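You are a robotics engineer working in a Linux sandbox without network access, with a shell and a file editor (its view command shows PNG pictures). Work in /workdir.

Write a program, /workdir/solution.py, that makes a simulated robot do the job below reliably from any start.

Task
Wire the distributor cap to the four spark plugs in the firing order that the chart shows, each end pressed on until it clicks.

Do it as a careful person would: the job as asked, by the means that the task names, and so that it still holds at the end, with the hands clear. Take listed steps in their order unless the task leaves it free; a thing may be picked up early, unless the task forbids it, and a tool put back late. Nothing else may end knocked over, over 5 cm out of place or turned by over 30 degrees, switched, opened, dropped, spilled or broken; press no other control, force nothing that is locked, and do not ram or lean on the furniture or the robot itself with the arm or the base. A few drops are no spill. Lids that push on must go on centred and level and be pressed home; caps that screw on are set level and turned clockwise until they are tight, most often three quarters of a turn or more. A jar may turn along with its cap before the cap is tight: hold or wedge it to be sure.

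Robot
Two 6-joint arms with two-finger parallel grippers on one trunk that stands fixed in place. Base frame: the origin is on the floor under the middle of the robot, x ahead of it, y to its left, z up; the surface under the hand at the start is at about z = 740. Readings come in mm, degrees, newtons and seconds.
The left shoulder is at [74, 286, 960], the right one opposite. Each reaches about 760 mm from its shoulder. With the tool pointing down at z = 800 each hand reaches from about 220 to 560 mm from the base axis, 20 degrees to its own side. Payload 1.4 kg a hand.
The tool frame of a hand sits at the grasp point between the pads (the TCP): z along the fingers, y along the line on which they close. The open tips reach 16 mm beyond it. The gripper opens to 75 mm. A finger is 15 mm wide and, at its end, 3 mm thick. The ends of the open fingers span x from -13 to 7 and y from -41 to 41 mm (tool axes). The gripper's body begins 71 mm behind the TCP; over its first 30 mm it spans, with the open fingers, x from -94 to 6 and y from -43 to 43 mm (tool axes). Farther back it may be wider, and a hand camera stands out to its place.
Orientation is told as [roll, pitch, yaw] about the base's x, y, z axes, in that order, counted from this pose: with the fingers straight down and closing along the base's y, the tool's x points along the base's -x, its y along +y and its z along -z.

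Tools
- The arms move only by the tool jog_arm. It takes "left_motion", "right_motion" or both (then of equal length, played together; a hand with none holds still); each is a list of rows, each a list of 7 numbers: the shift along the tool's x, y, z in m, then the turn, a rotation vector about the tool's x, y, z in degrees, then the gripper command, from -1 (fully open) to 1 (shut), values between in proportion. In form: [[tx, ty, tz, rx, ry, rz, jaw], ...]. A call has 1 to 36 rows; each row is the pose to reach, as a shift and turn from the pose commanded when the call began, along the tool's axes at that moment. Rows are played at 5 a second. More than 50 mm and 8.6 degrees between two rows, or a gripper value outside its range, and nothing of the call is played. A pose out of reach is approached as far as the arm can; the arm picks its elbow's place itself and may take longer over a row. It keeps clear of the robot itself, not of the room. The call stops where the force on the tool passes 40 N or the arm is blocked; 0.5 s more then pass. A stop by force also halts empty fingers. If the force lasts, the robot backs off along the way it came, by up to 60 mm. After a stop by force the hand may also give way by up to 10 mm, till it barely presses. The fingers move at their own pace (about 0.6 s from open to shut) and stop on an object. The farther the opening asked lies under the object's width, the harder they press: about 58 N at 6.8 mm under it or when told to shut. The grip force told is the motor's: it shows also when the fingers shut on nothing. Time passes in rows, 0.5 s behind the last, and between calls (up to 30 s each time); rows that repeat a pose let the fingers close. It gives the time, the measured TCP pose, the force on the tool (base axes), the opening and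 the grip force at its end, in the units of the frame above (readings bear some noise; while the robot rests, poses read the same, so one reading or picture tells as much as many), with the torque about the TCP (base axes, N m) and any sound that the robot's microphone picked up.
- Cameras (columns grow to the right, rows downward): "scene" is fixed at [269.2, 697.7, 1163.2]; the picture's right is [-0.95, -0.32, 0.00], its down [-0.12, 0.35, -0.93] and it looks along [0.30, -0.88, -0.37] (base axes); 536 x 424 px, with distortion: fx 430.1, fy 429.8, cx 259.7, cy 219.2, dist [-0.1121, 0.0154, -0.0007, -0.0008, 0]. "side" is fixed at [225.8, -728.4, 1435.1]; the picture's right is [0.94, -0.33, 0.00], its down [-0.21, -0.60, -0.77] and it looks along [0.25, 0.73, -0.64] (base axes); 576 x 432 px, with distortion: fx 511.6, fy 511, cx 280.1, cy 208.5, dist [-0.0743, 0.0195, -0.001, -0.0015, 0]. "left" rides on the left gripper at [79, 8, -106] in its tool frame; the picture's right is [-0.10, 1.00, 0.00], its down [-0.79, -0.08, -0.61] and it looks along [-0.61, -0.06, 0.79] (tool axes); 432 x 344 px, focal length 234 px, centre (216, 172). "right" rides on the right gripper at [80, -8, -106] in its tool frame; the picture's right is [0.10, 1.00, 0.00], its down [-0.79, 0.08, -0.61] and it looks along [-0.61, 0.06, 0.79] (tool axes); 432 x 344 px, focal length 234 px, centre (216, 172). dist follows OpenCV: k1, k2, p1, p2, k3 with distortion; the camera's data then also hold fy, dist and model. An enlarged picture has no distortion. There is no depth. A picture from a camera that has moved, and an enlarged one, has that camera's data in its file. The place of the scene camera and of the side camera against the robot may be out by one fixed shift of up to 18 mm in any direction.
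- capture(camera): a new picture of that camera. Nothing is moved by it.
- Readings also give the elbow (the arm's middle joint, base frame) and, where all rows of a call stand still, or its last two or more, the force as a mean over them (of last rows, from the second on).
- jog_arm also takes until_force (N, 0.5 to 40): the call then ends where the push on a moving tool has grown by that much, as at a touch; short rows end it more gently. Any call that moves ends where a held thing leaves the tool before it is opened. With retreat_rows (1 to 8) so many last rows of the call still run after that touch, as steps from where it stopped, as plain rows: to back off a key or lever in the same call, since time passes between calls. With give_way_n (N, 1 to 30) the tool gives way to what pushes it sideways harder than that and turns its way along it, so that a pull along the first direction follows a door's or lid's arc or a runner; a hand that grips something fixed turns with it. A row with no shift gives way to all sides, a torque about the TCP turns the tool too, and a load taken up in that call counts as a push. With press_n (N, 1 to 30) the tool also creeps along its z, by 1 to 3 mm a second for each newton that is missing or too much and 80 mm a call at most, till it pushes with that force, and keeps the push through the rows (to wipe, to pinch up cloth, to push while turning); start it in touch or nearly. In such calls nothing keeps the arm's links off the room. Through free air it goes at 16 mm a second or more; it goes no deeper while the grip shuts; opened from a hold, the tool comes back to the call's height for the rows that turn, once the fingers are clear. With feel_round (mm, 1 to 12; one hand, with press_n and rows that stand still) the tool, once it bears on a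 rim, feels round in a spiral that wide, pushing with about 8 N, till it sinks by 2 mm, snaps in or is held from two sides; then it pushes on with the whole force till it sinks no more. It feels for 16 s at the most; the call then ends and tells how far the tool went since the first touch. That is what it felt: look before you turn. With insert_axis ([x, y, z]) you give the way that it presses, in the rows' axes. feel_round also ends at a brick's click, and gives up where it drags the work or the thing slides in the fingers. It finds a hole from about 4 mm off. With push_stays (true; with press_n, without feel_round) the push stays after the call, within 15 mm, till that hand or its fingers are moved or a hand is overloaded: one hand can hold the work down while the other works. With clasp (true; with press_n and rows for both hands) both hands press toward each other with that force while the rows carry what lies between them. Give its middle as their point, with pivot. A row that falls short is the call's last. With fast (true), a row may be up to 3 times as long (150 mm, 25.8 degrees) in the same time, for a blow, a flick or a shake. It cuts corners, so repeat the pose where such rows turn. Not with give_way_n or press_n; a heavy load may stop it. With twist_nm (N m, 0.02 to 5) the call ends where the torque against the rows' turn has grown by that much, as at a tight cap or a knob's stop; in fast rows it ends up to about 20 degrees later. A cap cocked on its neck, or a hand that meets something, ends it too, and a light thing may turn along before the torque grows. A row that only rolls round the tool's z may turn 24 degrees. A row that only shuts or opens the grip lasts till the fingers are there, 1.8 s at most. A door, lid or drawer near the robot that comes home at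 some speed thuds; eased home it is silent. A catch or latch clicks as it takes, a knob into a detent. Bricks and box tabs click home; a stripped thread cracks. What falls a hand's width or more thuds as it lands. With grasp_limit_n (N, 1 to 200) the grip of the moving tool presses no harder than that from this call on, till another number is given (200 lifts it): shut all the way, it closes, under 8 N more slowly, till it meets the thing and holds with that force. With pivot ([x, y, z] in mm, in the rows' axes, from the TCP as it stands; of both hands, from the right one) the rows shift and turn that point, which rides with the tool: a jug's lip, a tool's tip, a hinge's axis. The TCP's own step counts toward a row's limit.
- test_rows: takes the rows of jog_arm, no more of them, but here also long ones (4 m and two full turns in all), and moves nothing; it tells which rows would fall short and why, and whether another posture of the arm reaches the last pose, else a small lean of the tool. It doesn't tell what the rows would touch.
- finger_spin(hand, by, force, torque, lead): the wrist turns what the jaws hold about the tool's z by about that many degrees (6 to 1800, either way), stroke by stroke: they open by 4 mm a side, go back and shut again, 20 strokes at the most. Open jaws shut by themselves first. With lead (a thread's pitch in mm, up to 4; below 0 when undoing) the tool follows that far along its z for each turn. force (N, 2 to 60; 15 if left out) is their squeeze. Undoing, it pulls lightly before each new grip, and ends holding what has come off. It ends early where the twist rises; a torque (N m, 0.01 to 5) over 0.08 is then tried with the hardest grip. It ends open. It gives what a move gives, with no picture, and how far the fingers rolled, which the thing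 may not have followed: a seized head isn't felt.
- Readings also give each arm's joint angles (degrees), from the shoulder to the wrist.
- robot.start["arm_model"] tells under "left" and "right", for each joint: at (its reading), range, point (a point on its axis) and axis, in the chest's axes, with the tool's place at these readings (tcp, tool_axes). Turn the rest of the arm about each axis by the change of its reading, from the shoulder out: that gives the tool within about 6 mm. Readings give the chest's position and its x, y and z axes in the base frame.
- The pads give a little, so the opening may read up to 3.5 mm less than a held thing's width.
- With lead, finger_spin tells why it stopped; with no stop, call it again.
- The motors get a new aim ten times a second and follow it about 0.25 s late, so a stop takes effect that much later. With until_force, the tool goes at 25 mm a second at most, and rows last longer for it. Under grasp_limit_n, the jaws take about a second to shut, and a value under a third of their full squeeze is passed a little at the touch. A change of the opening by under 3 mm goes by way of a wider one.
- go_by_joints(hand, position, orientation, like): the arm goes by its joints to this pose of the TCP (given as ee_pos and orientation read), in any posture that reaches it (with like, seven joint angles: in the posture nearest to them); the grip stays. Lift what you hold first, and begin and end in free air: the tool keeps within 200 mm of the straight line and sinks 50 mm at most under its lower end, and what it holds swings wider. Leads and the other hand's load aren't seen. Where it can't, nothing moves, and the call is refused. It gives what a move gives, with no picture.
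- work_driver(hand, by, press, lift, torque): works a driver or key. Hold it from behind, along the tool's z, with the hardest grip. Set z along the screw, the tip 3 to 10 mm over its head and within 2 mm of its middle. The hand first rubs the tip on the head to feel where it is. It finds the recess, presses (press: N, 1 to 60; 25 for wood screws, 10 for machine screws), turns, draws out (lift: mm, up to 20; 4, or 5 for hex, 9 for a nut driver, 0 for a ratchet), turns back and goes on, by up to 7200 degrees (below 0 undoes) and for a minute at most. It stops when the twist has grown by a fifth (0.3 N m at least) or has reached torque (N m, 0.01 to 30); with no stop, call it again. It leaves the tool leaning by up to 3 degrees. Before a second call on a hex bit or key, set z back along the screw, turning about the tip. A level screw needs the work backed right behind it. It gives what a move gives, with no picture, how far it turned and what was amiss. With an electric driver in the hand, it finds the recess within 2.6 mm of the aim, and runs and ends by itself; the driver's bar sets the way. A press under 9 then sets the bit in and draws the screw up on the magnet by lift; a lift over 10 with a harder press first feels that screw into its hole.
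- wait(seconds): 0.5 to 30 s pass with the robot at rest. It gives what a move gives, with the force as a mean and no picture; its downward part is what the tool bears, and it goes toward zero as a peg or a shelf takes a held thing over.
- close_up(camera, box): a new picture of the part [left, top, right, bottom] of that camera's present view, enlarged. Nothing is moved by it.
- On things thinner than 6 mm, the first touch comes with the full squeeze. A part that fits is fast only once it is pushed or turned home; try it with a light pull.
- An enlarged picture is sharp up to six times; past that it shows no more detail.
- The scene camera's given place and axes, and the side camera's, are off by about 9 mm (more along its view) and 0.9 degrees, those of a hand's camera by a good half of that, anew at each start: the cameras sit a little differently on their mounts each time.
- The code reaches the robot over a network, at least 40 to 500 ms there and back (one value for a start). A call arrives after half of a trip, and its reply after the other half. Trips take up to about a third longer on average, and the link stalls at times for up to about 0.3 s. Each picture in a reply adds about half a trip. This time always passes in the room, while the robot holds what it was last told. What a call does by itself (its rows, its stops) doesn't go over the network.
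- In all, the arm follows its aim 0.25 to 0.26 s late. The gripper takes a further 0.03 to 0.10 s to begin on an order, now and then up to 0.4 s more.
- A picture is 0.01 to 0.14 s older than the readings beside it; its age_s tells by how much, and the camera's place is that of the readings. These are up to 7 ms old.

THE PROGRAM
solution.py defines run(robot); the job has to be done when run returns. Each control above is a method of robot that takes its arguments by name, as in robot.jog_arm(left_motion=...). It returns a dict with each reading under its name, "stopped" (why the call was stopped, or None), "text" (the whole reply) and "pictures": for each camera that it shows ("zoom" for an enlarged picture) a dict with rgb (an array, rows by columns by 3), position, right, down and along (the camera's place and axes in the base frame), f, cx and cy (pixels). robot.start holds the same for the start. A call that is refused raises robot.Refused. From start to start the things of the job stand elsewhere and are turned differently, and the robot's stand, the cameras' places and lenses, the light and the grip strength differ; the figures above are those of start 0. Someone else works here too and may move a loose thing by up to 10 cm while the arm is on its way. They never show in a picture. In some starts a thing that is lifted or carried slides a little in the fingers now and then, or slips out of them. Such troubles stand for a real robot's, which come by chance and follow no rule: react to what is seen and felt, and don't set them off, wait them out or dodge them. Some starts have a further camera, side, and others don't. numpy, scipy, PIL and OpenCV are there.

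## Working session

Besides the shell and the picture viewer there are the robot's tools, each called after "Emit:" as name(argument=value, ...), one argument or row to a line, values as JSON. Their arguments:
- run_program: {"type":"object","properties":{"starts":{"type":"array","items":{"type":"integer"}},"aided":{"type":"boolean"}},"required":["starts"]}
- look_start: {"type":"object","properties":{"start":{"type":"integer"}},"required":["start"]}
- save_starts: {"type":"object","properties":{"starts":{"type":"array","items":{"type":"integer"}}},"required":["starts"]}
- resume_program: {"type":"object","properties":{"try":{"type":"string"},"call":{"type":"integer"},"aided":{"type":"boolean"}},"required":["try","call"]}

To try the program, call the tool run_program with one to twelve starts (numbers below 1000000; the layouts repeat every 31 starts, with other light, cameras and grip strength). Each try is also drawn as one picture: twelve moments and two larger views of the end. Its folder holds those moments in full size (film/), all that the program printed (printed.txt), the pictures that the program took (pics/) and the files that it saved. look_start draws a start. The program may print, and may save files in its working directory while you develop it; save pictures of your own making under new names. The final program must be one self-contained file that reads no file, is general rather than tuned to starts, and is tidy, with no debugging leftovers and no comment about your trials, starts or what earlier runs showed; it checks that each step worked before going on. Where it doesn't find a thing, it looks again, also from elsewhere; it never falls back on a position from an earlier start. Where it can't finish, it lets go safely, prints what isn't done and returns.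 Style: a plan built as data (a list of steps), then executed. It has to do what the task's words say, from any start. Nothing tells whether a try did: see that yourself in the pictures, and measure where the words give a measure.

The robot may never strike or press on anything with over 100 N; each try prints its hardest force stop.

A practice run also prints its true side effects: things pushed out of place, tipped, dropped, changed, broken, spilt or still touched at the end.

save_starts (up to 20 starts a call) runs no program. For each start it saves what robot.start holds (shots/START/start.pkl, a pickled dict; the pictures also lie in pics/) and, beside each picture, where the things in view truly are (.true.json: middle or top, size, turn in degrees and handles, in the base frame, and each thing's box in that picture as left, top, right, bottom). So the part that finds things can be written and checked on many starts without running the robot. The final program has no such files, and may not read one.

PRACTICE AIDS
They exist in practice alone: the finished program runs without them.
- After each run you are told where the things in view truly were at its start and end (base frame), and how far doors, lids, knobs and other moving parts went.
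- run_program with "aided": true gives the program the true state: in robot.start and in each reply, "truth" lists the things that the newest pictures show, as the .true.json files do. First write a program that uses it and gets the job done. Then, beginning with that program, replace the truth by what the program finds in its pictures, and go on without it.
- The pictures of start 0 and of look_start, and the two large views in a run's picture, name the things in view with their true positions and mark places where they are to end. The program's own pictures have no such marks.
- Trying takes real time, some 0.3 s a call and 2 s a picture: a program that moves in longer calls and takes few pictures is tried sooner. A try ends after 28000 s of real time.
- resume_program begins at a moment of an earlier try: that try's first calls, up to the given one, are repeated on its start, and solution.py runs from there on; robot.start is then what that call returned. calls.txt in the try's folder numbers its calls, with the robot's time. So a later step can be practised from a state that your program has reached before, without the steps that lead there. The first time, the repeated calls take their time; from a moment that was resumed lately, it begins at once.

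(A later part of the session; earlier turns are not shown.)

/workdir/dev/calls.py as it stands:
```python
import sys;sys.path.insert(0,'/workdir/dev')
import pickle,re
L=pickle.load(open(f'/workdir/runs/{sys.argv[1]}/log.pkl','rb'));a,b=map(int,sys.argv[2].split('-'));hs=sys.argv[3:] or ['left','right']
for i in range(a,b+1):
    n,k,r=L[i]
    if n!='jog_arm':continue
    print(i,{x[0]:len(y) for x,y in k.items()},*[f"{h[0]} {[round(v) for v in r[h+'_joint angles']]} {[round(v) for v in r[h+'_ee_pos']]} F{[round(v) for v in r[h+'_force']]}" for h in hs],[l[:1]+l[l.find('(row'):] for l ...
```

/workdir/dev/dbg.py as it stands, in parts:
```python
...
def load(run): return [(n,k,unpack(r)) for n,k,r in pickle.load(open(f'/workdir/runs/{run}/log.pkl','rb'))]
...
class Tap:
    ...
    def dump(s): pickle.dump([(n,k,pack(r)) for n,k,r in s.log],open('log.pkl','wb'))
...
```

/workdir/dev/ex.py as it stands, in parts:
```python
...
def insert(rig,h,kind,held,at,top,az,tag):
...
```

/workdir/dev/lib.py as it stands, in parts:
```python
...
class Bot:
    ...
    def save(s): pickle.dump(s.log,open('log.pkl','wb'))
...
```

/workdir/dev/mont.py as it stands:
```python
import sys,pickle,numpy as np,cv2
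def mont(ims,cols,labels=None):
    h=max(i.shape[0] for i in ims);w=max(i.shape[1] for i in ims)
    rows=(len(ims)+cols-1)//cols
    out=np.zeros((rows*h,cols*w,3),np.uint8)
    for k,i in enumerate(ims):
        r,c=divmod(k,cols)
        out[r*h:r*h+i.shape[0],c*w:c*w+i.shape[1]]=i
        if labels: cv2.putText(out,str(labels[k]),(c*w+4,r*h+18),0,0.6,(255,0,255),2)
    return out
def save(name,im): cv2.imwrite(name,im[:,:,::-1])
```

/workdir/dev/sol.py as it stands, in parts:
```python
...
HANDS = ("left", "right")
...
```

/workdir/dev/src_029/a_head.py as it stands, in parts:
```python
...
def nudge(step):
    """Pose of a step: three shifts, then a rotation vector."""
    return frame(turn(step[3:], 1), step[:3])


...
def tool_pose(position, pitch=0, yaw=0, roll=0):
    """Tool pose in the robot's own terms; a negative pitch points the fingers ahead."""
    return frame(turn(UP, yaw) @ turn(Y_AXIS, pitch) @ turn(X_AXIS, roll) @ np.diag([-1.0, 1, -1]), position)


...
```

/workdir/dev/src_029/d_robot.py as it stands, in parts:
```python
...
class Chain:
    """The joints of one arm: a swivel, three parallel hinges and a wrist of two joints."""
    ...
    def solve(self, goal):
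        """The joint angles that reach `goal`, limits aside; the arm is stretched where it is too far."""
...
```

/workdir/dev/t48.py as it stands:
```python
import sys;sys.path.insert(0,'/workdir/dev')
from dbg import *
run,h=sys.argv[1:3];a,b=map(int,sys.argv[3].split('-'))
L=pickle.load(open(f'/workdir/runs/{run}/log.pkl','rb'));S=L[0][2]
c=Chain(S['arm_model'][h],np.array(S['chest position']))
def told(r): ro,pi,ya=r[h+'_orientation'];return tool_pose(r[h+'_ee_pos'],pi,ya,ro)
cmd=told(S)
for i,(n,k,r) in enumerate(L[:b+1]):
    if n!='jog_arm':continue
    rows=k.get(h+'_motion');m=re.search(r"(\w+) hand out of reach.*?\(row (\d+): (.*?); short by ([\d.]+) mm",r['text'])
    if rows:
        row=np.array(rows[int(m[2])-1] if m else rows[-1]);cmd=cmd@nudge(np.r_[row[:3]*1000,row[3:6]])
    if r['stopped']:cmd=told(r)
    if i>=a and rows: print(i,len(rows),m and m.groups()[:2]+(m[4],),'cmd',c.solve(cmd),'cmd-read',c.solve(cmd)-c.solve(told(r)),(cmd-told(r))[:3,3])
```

```bash
cd /workdir; export OMP_NUM_THREADS=1; python3 dev/t48.py 027_start119 right 132-152; python3 - <<'E'
import sys,glob;sys.path.insert(0,'dev')
from dbg import *
Q=[]
for d in glob.glob('runs/02[5-9]*/log.pkl'):
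    L=pickle.load(open(d,'rb'))
    for n,k,r in L:
        if n=='jog_arm':
            for h in HANDS:Q.append(r[h+'_joint angles'])
Q=np.array(Q);np.save('dev/cache/Q.npy',Q)
print('max wrist by elbow (rows) and shoulder (cols)')
sh=range(-30,90,15)
print('   ',*[f'{s:5d}' for s in sh])
for e in range(20,120,10):
    print(f'{e:3d}',*[f"{Q[(Q[:,3]>=e)&(Q[:,3]<e+10)&(Q[:,1]>=s)&(Q[:,1]<s+15),4].max(initial=0):5.0f}" for s in sh])
E
```

```text
132 16 None cmd [ -3.6  -3.9 107.9  74.6  87.8  -4.6] cmd-read [-1.4 -2.8  1.6 -1.2 -1.1 -0.3] [-2.7 -2.2  3. ]
135 5 None cmd [-2.6 28.1 67.6 82.9 87.7 -3.5] cmd-read [-0.9 -2.6  2.1 -1.7 -1.1  0.2] [-1.8 -2.4  6.2]
138 6 None cmd [ 3.9 64.1 39.4 82.9 89.2 -7.3] cmd-read [-0.5 -3.7  4.4  5.6 -0.3  0.2] [-32.7  -5.1  18.5]
140 3 ('right', '1', '7.0') cmd [ 3.9 65.2 34.1 87.1 89.2 -7.3] cmd-read [-0.5 -3.5  1.5 10.8 -0.4  0.2] [-43.2  -6.2  31.6]
141 11 ('right', '3', '12.0') cmd [ 1.8 49.2 46.4 89.4 89.3 -6.3] cmd-read [-1.  -4.2  0.7  7.7 -0.5  0.7] [-31.3  -6.3  34.1]
142 2 ('right', '1', '7.0') cmd [ 1.8 50.5 40.7 93.7 89.3 -6.3] cmd-read [-0.9 -1.9 -5.6 11.8 -0.5  0.6] [-28.1  -6.1  43.9]
143 8 None cmd [-3.2 -1.4 94.3 92.5 88.7 -3.5] cmd-read [-1.9 -2.3 -4.8  5.2 -0.7 -0. ] [-7.1 -4.1 28.6]
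146 6 None cmd [-3.2 29.1 60.4 89.6 88.1 -3.3] cmd-read [-1.8 -1.  -6.4  6.1 -0.9 -0.3] [-4.6 -8.5 33.7]
149 7 None cmd [ 3.2 68.  31.1 89.6 89.5 -7.4] cmd-read [-1.1 -1.8 -6.  11.8 -0.3 -0.3] [-19.3  -8.8  46.6]
151 2 None cmd [ 3.8 60.1 41.2 83.7 88.8 -7.3] cmd-read [-1.1 -2.8 -3.6  5.  -0.7  0.1] [ 0.3 -6.  37.7]
152 3 None cmd [ 3.9 59.1 49.7 70.9 88.5 -6.8] cmd-read [-1.2 -4.3 -1.3  3.3 -0.6  0.5] [ 4.1 -6.7 40.2]
max wrist by elbow (rows) and shoulder (cols)
      -30   -15     0    15    30    45    60    75
 20     0     0     0     0    78    89    44    88
 30     0     0     0     0    83    85    88    99
 40     0     0    86     0    82    86    87     0
 50     0     0    80    87    86    86    90    93
 60     0     0    76    86    86    86    86     0
 70     0    86    87    88    87    86    75     0
 80    80    87    88    87    86    77     0     0
 90    87    88    88    87    86    76     0     0
100    81    83    83    76    76    65     0     0
110    77    87    63    70    64    57     0     0
```

```bash
cd /workdir; export OMP_NUM_THREADS=1; cat > dev/t49.py <<'E'
import sys,glob;sys.path.insert(0,'/workdir/dev')
from dbg import *
out=[]
for d in sorted(glob.glob('/workdir/runs/02[3-9]*/log.pkl')):
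    L=pickle.load(open(d,'rb'));S=L[0][2]
    for h in HANDS:
        c=Chain(S['arm_model'][h],np.array(S['chest position']))
        def told(r): ro,pi,ya=r[h+'_orientation'];return tool_pose(r[h+'_ee_pos'],pi,ya,ro)
        prev=S
        for i,(n,k,r) in enumerate(L):
            if n!='jog_arm':continue
            rows=k.get(h+'_motion')
            if rows and len(rows)>=5 and 'out of reach' not in r['text'] and not r['stopped'] and prev[h+'_width']>30 and r[h+'_width']>30:
                row=np.array(rows[-1]);aim=c.solve(told(prev)@nudge(np.r_[row[:3]*1000,row[3:6]]));q=c.solve(told(r))
                out.append((d.split('/')[-2],i,h,aim,aim-q,r[h+'_ee_pos'],r[h+'_force'],r[h+'_torque']))
            prev=r
pickle.dump(out,open('/workdir/dev/cache/res.pkl','wb'))
print(len(out))
for o in out:
    if o[3][3]>70 and abs(o[4][3])>4.5:print(*o[:3],o[3].round(),o[4],np.round(o[5]),np.round(o[6]))
E
python3 dev/t49.py | cut -c1-190 | head -50
```

```text
4289
023_start6 232 left [17. 72. 33. 86. 77. 41.] [-0.1 -0.6  1.8 11.5 -0.8 -0.1] [519.  98. 812.] [-13.   2.  -2.]
023_start6 239 left [42. 13. 90. 77. 87. 42.] [-0.4 -3.1  7.6 -8.9  1.6 -0.4] [ 248.   70. 1004.] [ 1. -0. -1.]
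023_start6 245 left [17. 69. 38. 83. 78. 41.] [-0.1 -1.2 -0.4  6.  -0.7  0.4] [485. 106. 805.] [ 2. -0. -2.]
027_start119 138 right [ 5. 66. 38. 84. 90. -8.] [ 0.1 -1.3  2.7  7.1  0.6 -0.2] [ 531. -268.  824.] [-11.  -2.  -3.]
027_start119 143 right [ -2.  -1. 107.  76.  89.  -4.] [ -1.   -2.3   7.8 -11.7  -0.6  -0.8] [ 262. -306. 1008.] [ 2. -1.  1.]
027_start119 149 right [ 5. 71. 34. 86. 90. -7.] [ 0.3  1.4 -3.6  7.6  0.4 -0.3] [ 515. -271.  802.] [-9. -0. -2.]
028_start99 341 left [17. 62. 42. 84. 78. 42.] [ 0.2 -0.4 -0.4  5.2 -0.5  0.5] [480. 111. 848.] [-9.  3. -3.]
029_start138 144 right [ -1.  71.  39.  86. 106. -39.] [ 0.2  0.7 -3.5  9.3  0.2  0.2] [ 504. -384.  790.] [-6. -1. -2.]
029_start146 517 left [20. 85. 41. 87. 67. 20.] [ -0.2   2.3   3.  -12.1   0.2  -1. ] [358. 102. 775.] [-2.  0. 15.]
```

```bash
cd /workdir; ls runs/029_start138/film; python3 - <<'E'
import numpy as np
Q=np.load('/workdir/dev/cache/Q.npy')
s=Q[(Q[:,3]<55)&(Q[:,4]>79)]
u=np.unique((s/4).round()*4,axis=0);print(len(s));print(u[:,[0,1,3,4,5,6]].astype(int).tolist())
E
```

```text
00_0s.png
01_16s.png
02_48s.png
03_70s.png
04_93s.png
05_117s.png
06_163s.png
07_204s.png
08_255s.png
09_317s.png
10_416s.png
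11_511s.png
161
[[-16, 60, 48, 84, 88, 8], [-16, 60, 56, 88, 96, -20], [-12, 56, 48, 88, 88, 8], [-12, 60, 52, 80, 88, 8], [-12, 60, 52, 84, 92, -4], [-12, 64, 44, 84, 88, 4], [-12, 64, 52, 88, 88, 8], [-12, 64, 56, 84, 88, 8], [-8, 36, 52, 80, 28, -76], [-8, 40, 48, 84, 20, -84], [-8, 40, 52, 80, 16, -80], [-8, 40, 52, 84, 16, -80], [-8, 48, 28, 88, 8, -84], [-8, 64, 40, 80, 88, -24], [-8, 64, 40, 84, 92, -16], [-8, 64, 48, 80, 96, -16], [-8, 68, 32, 84, 88, -24], [-8, 68, 40, 84, 92, -16], [-8, 68, 40, 84, 96, -16], [-8, 68, 40, 88, 92, -16], [-8, 68, 44, 80, 96, -16], [-4, 60, 56, 88, 92, -12], [0, 56, 56, 80, 100, -28], [4, 52, 44, 80, 88, -8], [4, 52, 48, 80, 88, -8], [4, 68, 52, 84, 76, 16], [8, 36, 52, 80, 96, 24], [8, 60, 56, 84, 80, 12], [8, 64, 40, 84, 64, 68], [8, 64, 44, 84, 64, 68], [8, 64, 56, 84, 76, 20], [8, 64, 56, 84, 80, 16], [8, 68, 32, 88, 64, 64], [8, 68, 36, 88, 64, 64], [8, 68, 40, 84, 64, 64], [8, 68, 44, 88, 80, 28], [8, 72, 32, 88, 64, 64], [8, 72, 36, 84, 64, 64], [8, 76, 32, 88, 64, 60], [8, 80, 28, 88, 64, 60], [12, 32, 40, 80, 92, -24], [12, 56, 56, 84, 88, 20], [12, 60, 48, 84, 92, 0], [12, 60, 52, 80, 88, 0], [12, 64, 52, 84, 80, 24], [12, 64, 52, 84, 80, 28], [12, 64, 52, 88, 88, 8], [12, 68, 32, 84, 72, 68], [12, 68, 52, 80, 80, 28], [16, 60, 40, 80, 88, 20], [16, 64, 44, 80, 76, 40], [16, 64, 48, 80, 76, 40], [16, 64, 52, 84, 76, 40], [16, 64, 52, 84, 80, 36], [16, 68, 40, 84, 76, 44], [16, 68, 44, 80, 76, 44], [20, 60, 52, 80, 84, 36], [20, 64, 48, 84, 76, 36], [20, 64, 52, 84, 80, 36], [20, 68, 40, 84, 76, 44], [20, 76, 52, 88, 64, 24], [20, 76, 52, 92, 64, 24], [20, 84, 40, 100, 68, 20], [24, 44, 36, 84, 108, 48], [24, 60, 48, 84, 84, 20], [24, 60, 56, 88, 88, 16], [24, 64, 52, 84, 84, 16], [24, 68, 44, 84, 80, 24], [24, 68, 44, 88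, 80, 24], [24, 68, 48, 80, 80, 24], [24, 72, 48, 80, 80, 24], [28, 64, 52, 80, 84, 16], [32, 64, 48, 84, 80, 28], [32, 68, 40, 84, 80, 28], [32, 68, 44, 84, 80, 28], [32, 68, 48, 80, 80, 28], [32, 72, 44, 80, 80, 28], [32, 76, 44, 80, 80, 28], [32, 80, 28, 88, 80, 28], [36, 64, 48, 84, 80, 32], [40, 64, 48, 84, 80, 32], [48, 12, 48, 84, 80, -16], [48, 44, 44, 84, 96, 32], [48, 48, 40, 84, 96, 32], [52, 48, 44, 80, 92, 8], [52, 48, 44, 84, 88, 12], [52, 52, 40, 80, 92, 8], [52, 52, 44, 84, 92, 8]]
```

View /workdir/runs/029_start138/film/08_255s.png

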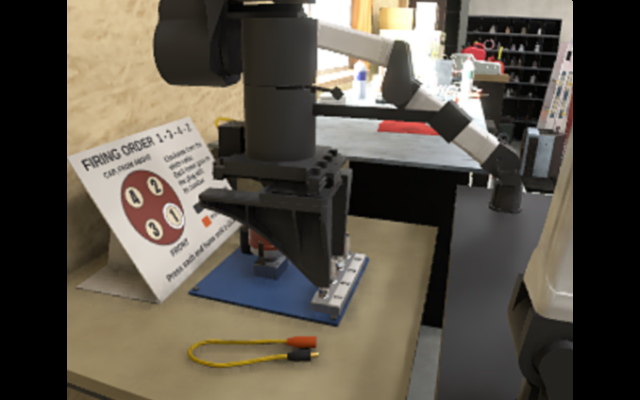

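```bash
cd /workdir; export OMP_NUM_THREADS=1; tail -22 runs/029_start136/notes.txt | cut -c1-170; python3 dev/calls.py 029_start136 522-537 | cut -c1-260; python3 dev/calls.py 029_start146 515-526 left | cut -c1-260
```

```text
[525]   minimise [17. -9.  4. 10. -4. -3.] cost 34.88 -> 0.14 1.0s
[526]   !! short ('1', 'the arm would meet the other arm', '36.0') {'right_motion': 17}
[526] TROUBLE recover () the arm would meet the other arm
[526] == recover () t 884.1
[527]   !! short ('1', 'the arm would meet the other arm', '17.0') {'right_motion': 5}
[527]   minimise [17. -9.  4. 10. -4. -3.] cost 34.87 -> 0.14 1.0s
[528]   !! short ('1', 'the arm would meet the other arm', '35.0') {'right_motion': 17}
[528] TROUBLE recover () the arm would meet the other arm
[528] == recover () t 886.8
[529]   !! short ('1', 'the arm would meet the other arm', '17.0') {'right_motion': 5}
[529]   minimise [17. -9.  4. 10. -4. -3.] cost 34.87 -> 0.14 1.0s
[530]   !! short ('1', 'the arm would meet the other arm', '36.0') {'right_motion': 17}
[530] TROUBLE recover () the arm would meet the other arm
[530] == give_up () t 889.4
[531]   !! short ('1', 'the arm would meet the other arm', '17.0') {'right_motion': 5}
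[531]   minimise [17. -9.  4. 10. -4. -3.] cost 34.87 -> 0.14 0.9s
[532]   !! short ('1', 'the arm would meet the other arm', '35.0') {'right_motion': 17}
[532]   minimise [-13.  -8.   1.   3.   3.   1.   2. -13. -10.   1.  -4.  -1.] cost 34.86 -> 0.15 1.3s
[533]   !! short ('1', 'the arm would meet the other arm', '35.0') {'left_motion': 22, 'right_motion': 22}
[534]   !! None | heard thud | w 74.8 74.5
[534]   minimise [ -2. -11.   0.   0.   1.   1.   1. -14.  -7.  -7.  -1.   7.] cost 36.69 -> 0.13 1.3s
[535] END t 902.6
523 {'r': 5} l [31, -4, 0, 103, 64, 123, -3] [342, 241, 1029] F[0, -1, 0] r [61, 52, 0, 78, 3, 97, 17] [359, 224, 822] F[1, 2, 0] ['r(row 1: the arm would meet the other arm; short by 8.0 mm and 0.0 degrees)'] 
524 {'r': 17} l [31, -4, 0, 103, 64, 123, -3] [342, 241, 1029] F[0, -1, 0] r [61, 52, 0, 78, 3, 97, 17] [359, 224, 822] F[2, 2, 0] ['r(row 1: the arm would meet the other arm; short by 31.0 mm and 6.0 degrees)'] 
525 {'r': 5} l [31, -4, 0, 103, 64, 123, -3] [342, 241, 1029] F[2, 0, 1] r [61, 52, 0, 78, 3, 97, 17] [359, 224, 822] F[0, 2, 0] ['r(row 1: the arm would meet the other arm; short by 18.0 mm and 0.0 degrees)'] 
526 {'r': 17} l [31, -4, 0, 103, 64, 123, -3] [342, 241, 1029] F[1, 0, -1] r [61, 52, 0, 78, 3, 97, 17] [359, 224, 822] F[1, 1, -2] ['r(row 1: the arm would meet the other arm; short by 36.0 mm and 5.0 degrees)'] 
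527 {'r': 5} l [31, -4, 0, 103, 64, 123, -3] [342, 241, 1029] F[1, 0, 0] r [61, 52, 0, 78, 3, 97, 17] [359, 224, 822] F[2, 2, -1] ['r(row 1: the arm would meet the other arm; short by 17.0 mm and 0.0 degrees)'] 
528 {'r': 17} l [31, -4, 0, 103, 64, 123, -3] [342, 241, 1029] F[1, -1, 0] r [61, 52, 0, 78, 3, 97, 17] [359, 224, 822] F[2, 1, -1] ['r(row 1: the arm would meet the other arm; short by 35.0 mm and 5.0 degrees)'] 
529 {'r': 5} l [31, -4, 0, 103, 64, 123, -3] [342, 241, 1029] F[0, 0, -1] r [61, 52, 0, 78, 3, 97, 17] [359, 224, 822] F[1, 2, -1] ['r(row 1: the arm would meet the other arm; short by 17.0 mm and 0.0 degrees)'] 
530 {'r': 17} l [31, -4, 0, 103, 64, 123, -3] [342, 241, 1029] F[1, 0, 0] r [61, 52, 0, 78, 3, 97, 17] [359, 224, 822] F[1, 1, -1] ['r(row 1: the arm would meet the other arm; short by 36.0 mm and 5.0 degrees)'] 
531 {'r': 5} l [31, -4, 0, 103, 64, 123, -3] [342, 241, 1029] F[1, 0, 0] r [61, 52, 0, 78, 3, 97, 17] [359, 224, 822] F[1, 2, 0] ['r(row 1: the arm would meet the other arm; short by 17.0 mm and 0.0 degrees)'] 
532 {'r': 17} l [31, -4, 0, 103, 64, 123, -3] [342, 241, 1029] F[2, 0, 0] r [61, 52, 0, 78, 3, 97, 17] [359, 224, 822] F[0, 2, -1] ['r(row 1: the arm would meet the other arm; short by 35.0 mm and 5.0 degrees)'] 
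533 {'l': 22, 'r': 22} l [29, -4, 0, 103, 65, 122, -2] [340, 251, 1030] F[-2, 1, -3] r [61, 52, 0, 78, 3, 97, 17] [359, 224, 822] F[1, 1, -1] ['r(row 1: the arm would meet the other arm; short by 35.0 mm and 1.0 degrees)'] 
534 {'l': 2, 'r': 2} l [28, -4, 0, 102, 66, 125, -3] [342, 260, 1036] F[2, 3, 2] r [61, 51, 0, 79, 4, 97, 17] [356, 219, 817] F[0, 0, -1] [] 
535 {'l': 22, 'r': 22} l [0, 0, 0, 98, 83, 86, 1] [280, 290, 1008] F[-2, 0, -1] r [1, 1, 0, 97, 82, 90, 1] [290, -294, 1009] F[0, 1, 0] [] 
515 {'l': 2} l [23, 56, 0, 79, 73, 75, 31] [323, 115, 795] F[1, 1, 0] [] 
517 {'l': 6} l [21, 83, 0, 38, 99, 67, 21] [358, 102, 775] F[-2, 0, 15] [] 
518 {'l': 4} l [20, 76, 0, 52, 93, 66, 24] [345, 104, 784] F[1, 0, -1] [] stopped in row 4 (left hand): the force on the tool passed its limit a
519 {'l': 2, 'r': 2} l [20, 74, 0, 52, 90, 66, 24] [354, 100, 781] F[-7, 1, 2] ['l(row 1: joint 4 at its end (1 is at the shoulder); short by 25.0 mm and 6.0 degrees)'] 
520 {'l': 10, 'r': 10} l [20, 74, 0, 52, 90, 66, 24] [355, 100, 781] F[-5, 2, 2] ['l(row 1: joint 4 at its end (1 is at the shoulder); short by 15.0 mm and 5.0 degrees)'] 
521 {'l': 2, 'r': 2} l [20, 74, 0, 52, 90, 66, 24] [355, 100, 780] F[-6, 1, 2] ['l(row 1: joint 4 at its end (1 is at the shoulder); short by 10.0 mm and 3.0 degrees)'] 
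522 {'l': 9, 'r': 9} l [20, 74, 0, 52, 90, 66, 24] [355, 100, 780] F[-6, 2, 2] ['l(row 1: joint 4 at its end (1 is at the shoulder); short by 29.0 mm and 6.0 degrees)'] 
523 {'l': 2, 'r': 2} l [20, 74, 0, 52, 90, 66, 24] [355, 100, 780] F[-5, 2, 2] ['l(row 1: joint 4 at its end (1 is at the shoulder); short by 10.0 mm and 3.0 degrees)'] 
524 {'l': 9, 'r': 9} l [20, 74, 0, 52, 90, 66, 24] [355, 100, 780] F[-6, 1, 2] ['l(row 1: joint 4 at its end (1 is at the shoulder); short by 28.0 mm and 6.0 degrees)'] 
525 {'l': 2, 'r': 2} l [20, 74, 0, 52, 90, 66, 24] [355, 100, 780] F[-5, 1, 1] ['l(row 1: joint 4 at its end (1 is at the shoulder); short by 11.0 mm and 3.0 degrees)'] 
526 {'l': 9, 'r': 9} l [20, 74, 0, 52, 90, 66, 24] [355, 100, 780] F[-4, 2, 1] ['l(row 1: joint 4 at its end (1 is at the shoulder); short by 26.0 mm and 6.0 degrees)'] Traceback (most recent call last):
  File "/workdir/dev/calls.py", line 5, in <module>
    n,k,r=L[i]
          ~^^^
IndexError: list index out of range
```

```bash
cd /workdir; export OMP_NUM_THREADS=1; sed -n '/== pick_up (4/,$p' runs/029_start146/notes.txt | cut -c1-200 | sed -n '10,28p'; python3 - <<'E'
import sys;sys.path.insert(0,'dev')
from dbg import *
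L=pickle.load(open('runs/029_start146/log.pkl','rb'));S=L[0][2];h='left'
c=Chain(S['arm_model'][h],np.array(S['chest position']))
def told(r): ro,pi,ya=r[h+'_orientation'];return tool_pose(r[h+'_ee_pos'],pi,ya,ro)
prev=None
for i in range(512,523):
    n,k,r=L[i]
    if n!='jog_arm':continue
    if prev is not None:
        print(i,'from',c.solve(told(prev)))
        for row in k[h+'_motion'][:4]: print('     ',c.solve(told(prev)@nudge(np.r_[np.array(row[:3])*1000,row[3:6]])))
        print('   got',r[h+'_joint angles'],[l for l in r['text'].split('\n') if 'stop' in l or 'reach' in l])
    prev=r
E
```

```text
[511]   ends orange []
[511]   chose left black [-182.6  177.9    5.8] heading 11 cost 0.0
[513]   ends black [([-184.0, 176.0, 7.0], 0.81)]
[513]   room [25. 25.]
[516]   locate look_closely 0.99 step [-11.3   0.4   0.1   1.   23.8  -0. ] at [323.  106.9 759.9] axis [0.9, 0.12, -0.42]
[518]   !! stopped in row 4 (left hand): the force on the tool passed its limit at 40 N (the readings are from after the stop); the commanded pose is now the measured one | heard None | w 50.4 33.6
[518] TROUBLE pick_up (4,) stopped in row 4 (left hand): the force on the tool passed its limit at 40 N (the readings are from after the stop); the commanded pose is now the measured one
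[518] == recover () t 1072.4
[519]   !! short ('1', 'joint 4 at its end (1 is at the shoulder)', '25.0') {'left_motion': 2, 'right_motion': 2}
[519] == pick_up (4,) t 1073.4
[520]   !! short ('1', 'joint 4 at its end (1 is at the shoulder)', '15.0') {'left_motion': 10, 'right_motion': 10}
[520] TROUBLE pick_up (4,) joint 4 at its end (1 is at the shoulder)
[520] == recover () t 1074.5
[521]   !! short ('1', 'joint 4 at its end (1 is at the shoulder)', '10.0') {'left_motion': 2, 'right_motion': 2}
[521] == pick_up (4,) t 1075.5
[522]   !! short ('1', 'joint 4 at its end (1 is at the shoulder)', '29.0') {'left_motion': 9, 'right_motion': 9}
[522] TROUBLE pick_up (4,) joint 4 at its end (1 is at the shoulder)
[522] == recover () t 1076.5
[523]   !! short ('1', 'joint 4 at its end (1 is at the shoulder)', '10.0') {'left_motion': 2, 'right_motion': 2}
514 from [21.8 48.  75.3 83.9 74.5 32.1]
      [22.4 50.7 76.4 80.6 74.7 31.4]
      [23.  53.3 77.4 77.2 74.9 30.7]
      [23.  53.3 77.4 77.2 74.9 30.7]
   got [22.7, 53.3, 0.0, 78.1, 76.6, 74.5, 31.2] ['stops so far: 5, the hardest at 42 N']
515 from [22.7 53.3 78.1 76.7 74.5 31.2]
      [23.  56.2 78.2 73.5 74.9 30.7]
      [23.  56.2 78.2 73.5 74.9 30.7]
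   got [23.3, 55.9, 0.0, 78.6, 73.4, 74.7, 30.8] ['stops so far: 5, the hardest at 42 N']
517 from [23.3 55.9 78.7 73.4 74.7 30.8]
      [22.4 62.2 71.2 80.3 72.5 28.2]
      [21.6 69.  62.9 87.  70.5 25.5]
      [21.  76.5 53.2 87.  68.7 22.7]
      [20.7 80.9 47.  87.  68.  21.3]
   got [20.7, 82.8, 0.0, 38.4, 98.9, 67.0, 20.9] ['stops so far: 5, the hardest at 42 N']
518 from [20.7 83.  38.  99.1 67.  20.9]
      [20.6 83.7 38.4 93.1 67.1 20.6]
      [20.6 84.3 38.9 87.  67.1 20.4]
      [20.5 85.3 40.9 87.  67.2 19.9]
      [20.5 85.3 40.9 87.  67.2 19.9]
   got [20.5, 75.7, 0.0, 51.6, 93.0, 65.8, 24.1] ['stops so far: 6, the hardest at 42 N', 'stopped in row 4 (left hand): the force on the tool passed its limit at 40 N (the readings are from after the stop); the commanded pose is now the measured one']
519 from [20.4 75.8 51.4 93.1 65.9 24.1]
      [20.4 75.8 51.4 87.  65.9 24.1]
      [20.4 75.8 51.4 87.  65.9 24.1]
   got [20.5, 74.5, 0.0, 52.0, 89.6, 65.8, 24.1] ['left hand out of reach, approached as far as the arm can: row 1 (row 1: joint 4 at its end (1 is at the shoulder); short by 25.0 mm and 6.0 degrees)', 'stops so far: 6, the hardest at 42 N']
520 from [20.4 74.5 52.  89.6 65.8 24. ]
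      [20.7 69.6 55.8 86.1 67.  24.3]
      [21.  64.7 59.4 82.6 68.2 24.5]
      [21.7 56.5 65.8 82.1 70.8 25.1]
      [22.3 48.1 72.1 81.6 73.4 25.6]
   got [20.4, 74.5, 0.0, 52.0, 89.6, 65.8, 24.1] ['left hand out of reach, approached as far as the arm can: row 1 (row 1: joint 4 at its end (1 is at the shoulder); short by 15.0 mm and 5.0 degrees)', 'stops so far: 6, the hardest at 42 N']
521 from [20.4 74.5 51.9 89.7 65.8 24. ]
      [20.4 74.5 51.9 87.  65.8 24. ]
      [20.4 74.5 51.9 87.  65.8 24. ]
   got [20.4, 74.5, 0.0, 51.9, 89.6, 65.8, 24.1] ['left hand out of reach, approached as far as the arm can: row 1 (row 1: joint 4 at its end (1 is at the shoulder); short by 10.0 mm and 3.0 degrees)', 'stops so far: 6, the hardest at 42 N']
522 from [20.4 74.5 51.9 89.7 65.8 24. ]
      [21.  67.  57.  87.1 68.2 24.5]
      [21.7 59.2 62.3 87.2 70.8 25.1]
      [22.3 51.2 67.8 87.2 73.4 25.6]
      [23.  43.  73.5 86.5 76.1 26.2]
   got [20.4, 74.5, 0.0, 51.9, 89.6, 65.8, 24.1] ['left hand out of reach, approached as far as the arm can: row 1 (row 1: joint 4 at its end (1 is at the shoulder); short by 29.0 mm and 6.0 degrees)', 'stops so far: 6, the hardest at 42 N']
```

```bash
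cd /workdir && wc -l dev/src/*.py && cat dev/src/a_head.py dev/src/d_robot.py
```

```text
  112 dev/src/a_head.py
  248 dev/src/b_vision.py
  210 dev/src/c_models.py
  257 dev/src/d_robot.py
  215 dev/src/e_plan.py
  588 dev/src/f_job.py
 1630 total
"""Wires a distributor cap to four spark plugs, with both hands and by the hands' cameras.

One hand lifts a lead by one end and the other takes the hanging end. Both carry the lead over
the board, and each lines its end up with its post and presses until the end is heard to snap.
Lengths are in mm, angles in degrees and forces in newtons; poses are 4 x 4 matrices.
"""
import re
from collections import Counter, namedtuple
from contextlib import suppress
from functools import partial

import cv2
import numpy as np
from scipy.optimize import linear_sum_assignment
from scipy.spatial.transform import Rotation

X_AXIS, Y_AXIS, UP = np.eye(3)
HANDS = ("left", "right")
KINDS = ("black", "orange")
OTHER = {"left": "right", "right": "left", "black": "orange", "orange": "black"}
SIDE = {"left": 1, "right": -1}
TABLE = 740.0


class Trouble(Exception):
    """A step did not work."""


# ---------------------------------------------------------------- geometry

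def length(v):
    return np.linalg.norm(v, axis=-1)


def unit(v):
    return np.asarray(v, float) / np.maximum(length(v), 1e-9)[..., None]


def dot(a, b):
    return (a * b).sum(-1)


def turn(axis, degrees):
    """Rotation matrices about an axis."""
    vectors = np.nan_to_num(np.radians(np.asarray(degrees, float))[..., None] * axis)
    return Rotation.from_rotvec(vectors.reshape(-1, 3)).as_matrix().reshape(vectors.shape + (3,))


def angle_between(a, b):
    return np.degrees(np.arccos(np.clip(dot(unit(a), unit(b)), -1, 1)))


def angle_about(axis, a, b):
    """The signed angle from a to b, seen along an axis."""
    return np.degrees(np.arctan2(dot(axis, np.cross(a, b)), dot(a, b) - dot(a, axis) * dot(b, axis)))


def heading(v):
    return angle_about(UP, X_AXIS, v)


def frame(rotation=np.eye(3), origin=(0, 0, 0)):
    pose = np.zeros(np.broadcast_shapes(np.shape(rotation)[:-2], np.shape(origin)[:-1]) + (4, 4))
    pose[..., :3, :3], pose[..., :3, 3], pose[..., 3, 3] = rotation, origin, 1
    return pose


def shift(by):
    return frame(origin=by)


def inverse(pose):
    return np.linalg.inv(pose)


def rotate(pose, vectors):
    return (pose[..., :3, :3] @ np.asarray(vectors, float)[..., None])[..., 0]


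def place(pose, points):
    return rotate(pose, points) + pose[..., :3, 3]


def nudge(step):
    """Pose of a step: three shifts, then a rotation vector."""
    return frame(turn(step[3:], 1), step[:3])


def step_of(pose):
    return np.r_[pose[:3, 3], np.degrees(Rotation.from_matrix(pose[:3, :3]).as_rotvec())]


def squared_up(columns):
    u, _, v = np.linalg.svd(np.array(columns, float).T)
    return u @ v


def tool_pose(position, pitch=0, yaw=0, roll=0):
    """Tool pose in the robot's own terms; a negative pitch points the fingers ahead."""
    return frame(turn(UP, yaw) @ turn(Y_AXIS, pitch) @ turn(X_AXIS, roll) @ np.diag([-1.0, 1, -1]), position)


def grid(*axes):
    return np.stack(np.meshgrid(*axes, indexing="ij"), -1).reshape(-1, len(axes)).astype(float)


def ramp(x, low, high):
    return np.clip((x - low) / (high - low), 0, 1)


def scatter_of(*sigmas):
    return np.diag(np.square(np.array(sigmas, float)))
# ---------------------------------------------------------------- the robot

JOINTS = [0, 1, 3, 4, 5, 6]
STIFFNESS = np.array([80, 80, 80, 11, 10, 10.0])    # N m per radian
OPENING = 75.0
MOST_ROWS, LONGEST_STRIDE = 36, 41
NO_FORCE = np.zeros(3)


def strides_of(poses):
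    """The sizes of the steps between poses, a degree counting as 5 mm."""
    return np.array([max(length(step[:3]), 5 * length(step[3:])) for step in map(step_of, inverse(poses[:-1]) @ poses[1:])])


def between(start, goal, shares):
    """Poses on the straight way from one pose to another."""
    step, shares = step_of(inverse(start) @ goal), np.asarray(shares)
    return start @ frame(turn(step[3:], shares), shares[..., None] * step[:3])


class Chain:
    """The joints of one arm: a swivel, three parallel hinges and a wrist of two joints."""

    def __init__(self, model, chest):
        self.home = np.array(model["at"])[JOINTS]
        self.limits = np.array(model["range"])[JOINTS]
        self.points = np.array(model["point"])[JOINTS] + chest
        self.axes = unit(np.array(model["axis"])[JOINTS])
        self.tool = frame(squared_up(model["tool_axes"]), np.add(model["tcp"], chest))
        self.wrist = self.points[5] + self.axes[5] * dot(self.axes[5], self.points[4] - self.points[5])
        self.crook = angle_about(self.axes[2], *np.diff(self.points[1:4], axis=0))
        self.limits[2, 0] = self.home[2] - self.crook + 15

    def joint(self, k, change):
        rotation = turn(self.axes[k], change)
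        return frame(rotation, self.points[k] - rotation @ self.points[k])

    def forward(self, angles):
        """The tool's pose, and a point and the direction of each joint's axis."""
        pose, points, axes = np.eye(4), [], []
        for k in range(6):
            pose = pose @ self.joint(k, angles[..., k] - self.home[k])
            points.append(place(pose, self.points[k]))
            axes.append(rotate(pose, self.axes[k]))
        return pose @ self.tool, np.stack(points, -2), np.stack(axes, -2)

    def solve(self, goal):
        """The joint angles that reach `goal`, limits aside; the arm is stretched where it is too far."""
        (base, shoulder, elbow, hinge), (swivel, across, _, _, tilt, roll) = self.points[:4], self.axes
        motion = goal @ inverse(self.tool)
        first = angle_about(swivel, self.wrist - base, place(motion, self.wrist) - base)
        motion = self.joint(0, -first) @ motion
        new_roll = rotate(motion, roll)
        new_tilt = unit(np.cross(across, new_roll)) * np.sign(tilt @ np.cross(across, roll))
        total = angle_about(across, tilt, new_tilt)
        fifth = angle_about(new_tilt, across, new_roll) - angle_about(tilt, across, roll)
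        reach = place(motion, self.wrist) + turn(across, total) @ (hinge - self.wrist) - shoulder
        upper, lower = elbow - shoulder, hinge - elbow
        cosine = (dot(reach, reach) - upper @ upper - lower @ lower) / (2 * length(upper) * length(lower))
        third = np.degrees(np.arccos(np.clip(cosine, -1, 1))) - self.crook
        second = angle_about(across, upper + turn(across, third) @ lower, reach)
        sixth = angle_about(new_roll, new_tilt, rotate(motion, tilt))
        return (self.home + np.stack([first, second, third, total - second - third, fifth, sixth], -1) + 180) % 360 - 180

    def loads(self, angles):
        """The torque of the arm's weight on each joint, in N m."""
        tool, points, axes = self.forward(angles)
        elbow, hinge, wrist = (points[..., k, :] for k in (2, 3, 4))
        masses = [(elbow, 1.2, 2), ((elbow + hinge) / 2, 0.5, 3), (hinge, 0.4, 3), (wrist, 0.4, 4),
                  (place(tool, (-40, 0, -110)), 0.9, 6)]
        return sum(0.00981 * mass * dot(axes, np.cross(UP, centre[..., None, :] - points)) * (np.arange(6) < carriers)
                   for centre, mass, carriers in masses)

    def give(self, angles, force):
        """By how much the joints must be aimed past `angles` for the tool to push with `force`."""
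        tool, points, axes = self.forward(angles)
        levers = np.cross(axes, tool[..., None, :3, 3] - points) / 1000
        return np.degrees(dot(levers, force[..., None, :]) / STIFFNESS)


class Rig:
    """Moves the arms and takes pictures, and learns from those how the arms differ from their readings.

    `state` holds the board's x, y, z and yaw, then for each arm the errors of its joints' readings,
    the joints' give under load and the step from the told to the true place of its camera.
    """

    ARM_DOUBT = [2.6] * 6 + [0.01, 0.2, 0.2, 0.5, 0.5, 0.5] + [4.5, 3, 5, 0.6, 0.6, 0.6]
    FIRST_DOUBT = scatter_of(15, 15, 1.5, 2, *ARM_DOUBT * 2)
    PLAY = scatter_of(1.3, 1.3, 1.3, 0.4, 0.4, 0.4)

    def __init__(self, robot):
        self.robot, self.reading = robot, robot.start
        chest, pictures = np.array(robot.start["chest position"]), robot.start["pictures"]
        self.chains = {h: Chain(robot.start["arm_model"][h], chest) for h in HANDS}
        self.mounts = {h: inverse(self.told(h)) @ View(pictures[h]).pose for h in HANDS}
        self.balances = {h: white_balance(pictures[h]["rgb"]) for h in HANDS}
        self.openings = dict.fromkeys(HANDS, OPENING)
        self.aims, self.heard = {}, ""
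        self.own = {"left": slice(4, 22), "right": slice(22, 40)}
        self.state = self.doubt = None

    def forget(self, x, y, yaw):
        """Begins anew from a rough place of the board."""
        self.state = np.r_[x, y, TABLE, yaw, np.zeros(36)]
        self.doubt = self.FIRST_DOUBT
        for hand in HANDS:
            self.state[self.own[hand]][9:12] = 0.4

    def call(self, name, **arguments):
        try:
            reply = getattr(self.robot, name)(**arguments)
        except self.robot.Refused as refusal:
            raise Trouble(f"{name} was refused: {refusal}")
        if "left_ee_pos" in reply:
            self.reading = reply
        self.heard += reply.get("heard", "")
        return reply

    def told(self, hand):
        roll, pitch, yaw = self.reading[hand + "_orientation"]
        return tool_pose(self.reading[hand + "_ee_pos"], pitch, yaw, roll)

    def width(self, hand):
        return self.reading[hand + "_width"]

    def board(self, state=None):
        x, y, z, yaw = (self.state if state is None else state)[:4]
        return frame(turn(UP, yaw), (x, y, z))

    def mount(self, hand, state=None):
        return self.mounts[hand] @ nudge((self.state if state is None else state)[self.own[hand]][12:])

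    def bend(self, hand, angles, state=None):
        """By how much the true joint angles exceed those read."""
        own = (self.state if state is None else state)[self.own[hand]]
        return own[:6] + own[6:12] * self.chains[hand].loads(angles)

    def angles(self, hand, state=None):
        """The true joint angles, as far as known."""
        read = self.chains[hand].solve(self.told(hand))
        return read + self.bend(hand, read, state)

    def tool(self, hand, state=None):
        return self.chains[hand].forward(self.angles(hand, state))[0]

    def aim(self, hand, angles, force=NO_FORCE):
        """The joint angles to command so that the arm takes true `angles` and pushes with `force`."""
        return angles - self.bend(hand, angles - self.bend(hand, angles)) + self.chains[hand].give(angles, force)

    def play(self, paths, forces=NO_FORCE, touching=False):
        """Takes the tools through true poses, one a row, pushing with `forces`; returns what was heard.

        After a move that ends `touching` something, the next one starts from where this one aimed.
        """
        aims, commands = {}, {}
        for hand, path in paths.items():
            chain = self.chains[hand]
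            aims[hand] = np.vstack([chain.solve(self.aims.pop(hand, self.told(hand))),
                                    np.clip(self.aim(hand, chain.solve(path), forces), *(chain.limits + (1, -1)).T)])
        strides = np.max([strides_of(self.chains[hand].forward(aim)[0]) for hand, aim in aims.items()], 0)
        counts = np.ceil(strides / LONGEST_STRIDE + 1e-6).astype(int)
        marks = np.concatenate([[0]] + [k + np.arange(1, count + 1) / count for k, count in enumerate(counts)])
        for hand, aim in aims.items():
            angles = np.array([np.interp(marks, np.arange(len(aim)), column) for column in aim.T]).T
            commands[hand] = self.chains[hand].forward(angles)[0]
        earlier = len(self.heard)
        for first in range(0, len(marks) - 1, MOST_ROWS):
            part = {hand: poses[first:first + MOST_ROWS + 1] for hand, poses in commands.items()}
            reply = self.call("jog_arm", **{hand + "_motion": self.rows(hand, poses) for hand, poses in part.items()})
            short = re.search(r"out of reach.*?\(row (\d+): (.*?); short by ([\d.]+) mm", reply["text"])
            if reply["stopped"] or short:
                break
        if not touching and (reply["stopped"] or short and first + int(short[1]) < len(marks) - 2):
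            raise Trouble(reply["stopped"] or short[2])
        for hand, poses in part.items() if touching and not reply["stopped"] else ():
            self.aims[hand] = poses[-1]
            if short:
                before, asked = poses[int(short[1]) - 1:][:2]
                self.aims[hand] = between(asked, before, ramp(float(short[3]), 0, length((asked - before)[:3, 3]) + 0.1))
        return self.heard[earlier:]

    def rows(self, hand, poses):
        """The rows that lead from the first of some poses through the others."""
        steps = map(step_of, inverse(poses[0]) @ poses[1:])
        return [[*(step[:3] / 1000).tolist(), *step[3:].tolist(), 1 - 2 * self.openings[hand] / OPENING] for step in steps]

    def follow(self, ways, pace=36.0, touching=False):
        """Takes the tools along ways, at `pace` mm a row. `way(shares)` gives true poses for shares from 0 to 1."""
        shares = np.linspace(0, 1, 41)
        gone = np.r_[0, np.cumsum(np.max([strides_of(way(shares)) for way in ways.values()], 0) + 1e-6)]
        marks = np.interp(np.linspace(0, gone[-1], int(gone[-1] / pace) + 2)[1:], gone, shares)
        self.play({hand: way(np.r_[marks, 1]) for hand, way in ways.items()}, touching=touching)

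    def move(self, goals, pace=30.0, within=None, touching=False):
        """Moves the tools straight to true poses; with `within`, corrects until they are that near."""
        for _ in range(3):
            self.follow({hand: partial(between, self.tool(hand), goal) for hand, goal in goals.items()}, pace, touching)
            if within is None or all(length((self.tool(h) - goal)[:3, 3]) < within for h, goal in goals.items()):
                break

    def set_jaws(self, openings):
        self.openings.update(openings)
        self.play({hand: np.array([self.tool(hand)] * 2) for hand in openings})

    def view(self, hand, picture):
        return View(picture, self.tool(hand) @ self.mount(hand), self.balances[hand])

    def look(self, hand):
        return self.view(hand, self.call("capture", camera=hand)["pictures"][hand])

    def zoom(self, hand, point, times):
        """An enlarged view round a point."""
        whole = self.view(hand, self.robot.start["pictures"][hand])
        half = whole.size / (2 * times)
        centre = np.clip(whole.project(point), half, whole.size - half)
        box = np.r_[centre - half, centre + half].round().astype(int).tolist()
        return self.view(hand, self.call("close_up", camera=hand, box=box)["pictures"]["zoom"])

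    def sight(self, hand, views, shape, pose_at, play, enough):
        """Finds a known shape in a hand's views and learns from it; returns its pose as that hand sees it.

        A poor fit casts doubt on what was learnt before, so that the next search is wider.
        """
        def seen_at(state):
            return inverse(self.tool(hand, state) @ self.mount(hand, state)) @ pose_at(state)

        expected = seen_at(self.state)
        slopes = np.zeros((6, len(self.state)))
        for k in np.r_[:4, self.own[hand]]:
            slopes[:, k] = step_of(seen_at(self.state + 0.01 * np.eye(len(self.state))[k]) @ inverse(expected)) / 0.01
        scatter = slopes @ self.doubt @ slopes.T + play
        moved = stepping(views[0].pose @ expected, views[0].pose)
        blur = np.clip(np.sqrt(np.diag(scatter)[3:].max()) * 5, 5, 20)
        step = search(shape, moved, views[0], scatter, np.r_[np.geomspace(blur, 2, int(4 + blur / 3)), 2])
        step, left, support = max((fit(shape, moved, views[:1], scatter, reaches, step)
                                   for reaches in ((4, 3, 2), (16, 12, 9, 6, 4, 3, 2))), key=lambda found: found[2])
        if len(views) > 1:
            step, left, support = fit(shape, moved, views, scatter, (6, 4, 3, 2, 2), step)
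        pose = None
        if support > enough and step @ np.linalg.solve(scatter, step) < 40:
            gain = self.doubt @ slopes.T @ np.linalg.inv(scatter)
            self.state = self.state + gain @ step
            self.doubt = self.doubt - gain @ (scatter - left) @ gain.T
            for view in views:
                view.pose = self.tool(hand) @ self.mount(hand)
            pose = views[0].pose @ nudge(step) @ expected
        if pose is None or support < 0.4:
            self.doubt = self.doubt + 0.1 * self.FIRST_DOUBT
        return pose

    def sight_fingers(self, hand, view):
        play = scatter_of(0.3, 0.3, 0.3, 0.1, 0.1, 0.1)
        return self.sight(hand, [view], Fingers(), lambda state: self.tool(hand, state), play, 0.6)

    def sight_board(self, hand, views, wired=(), enough=0.25):
        return self.sight(hand, views, board_shape(wired), self.board, self.PLAY, enough)
```

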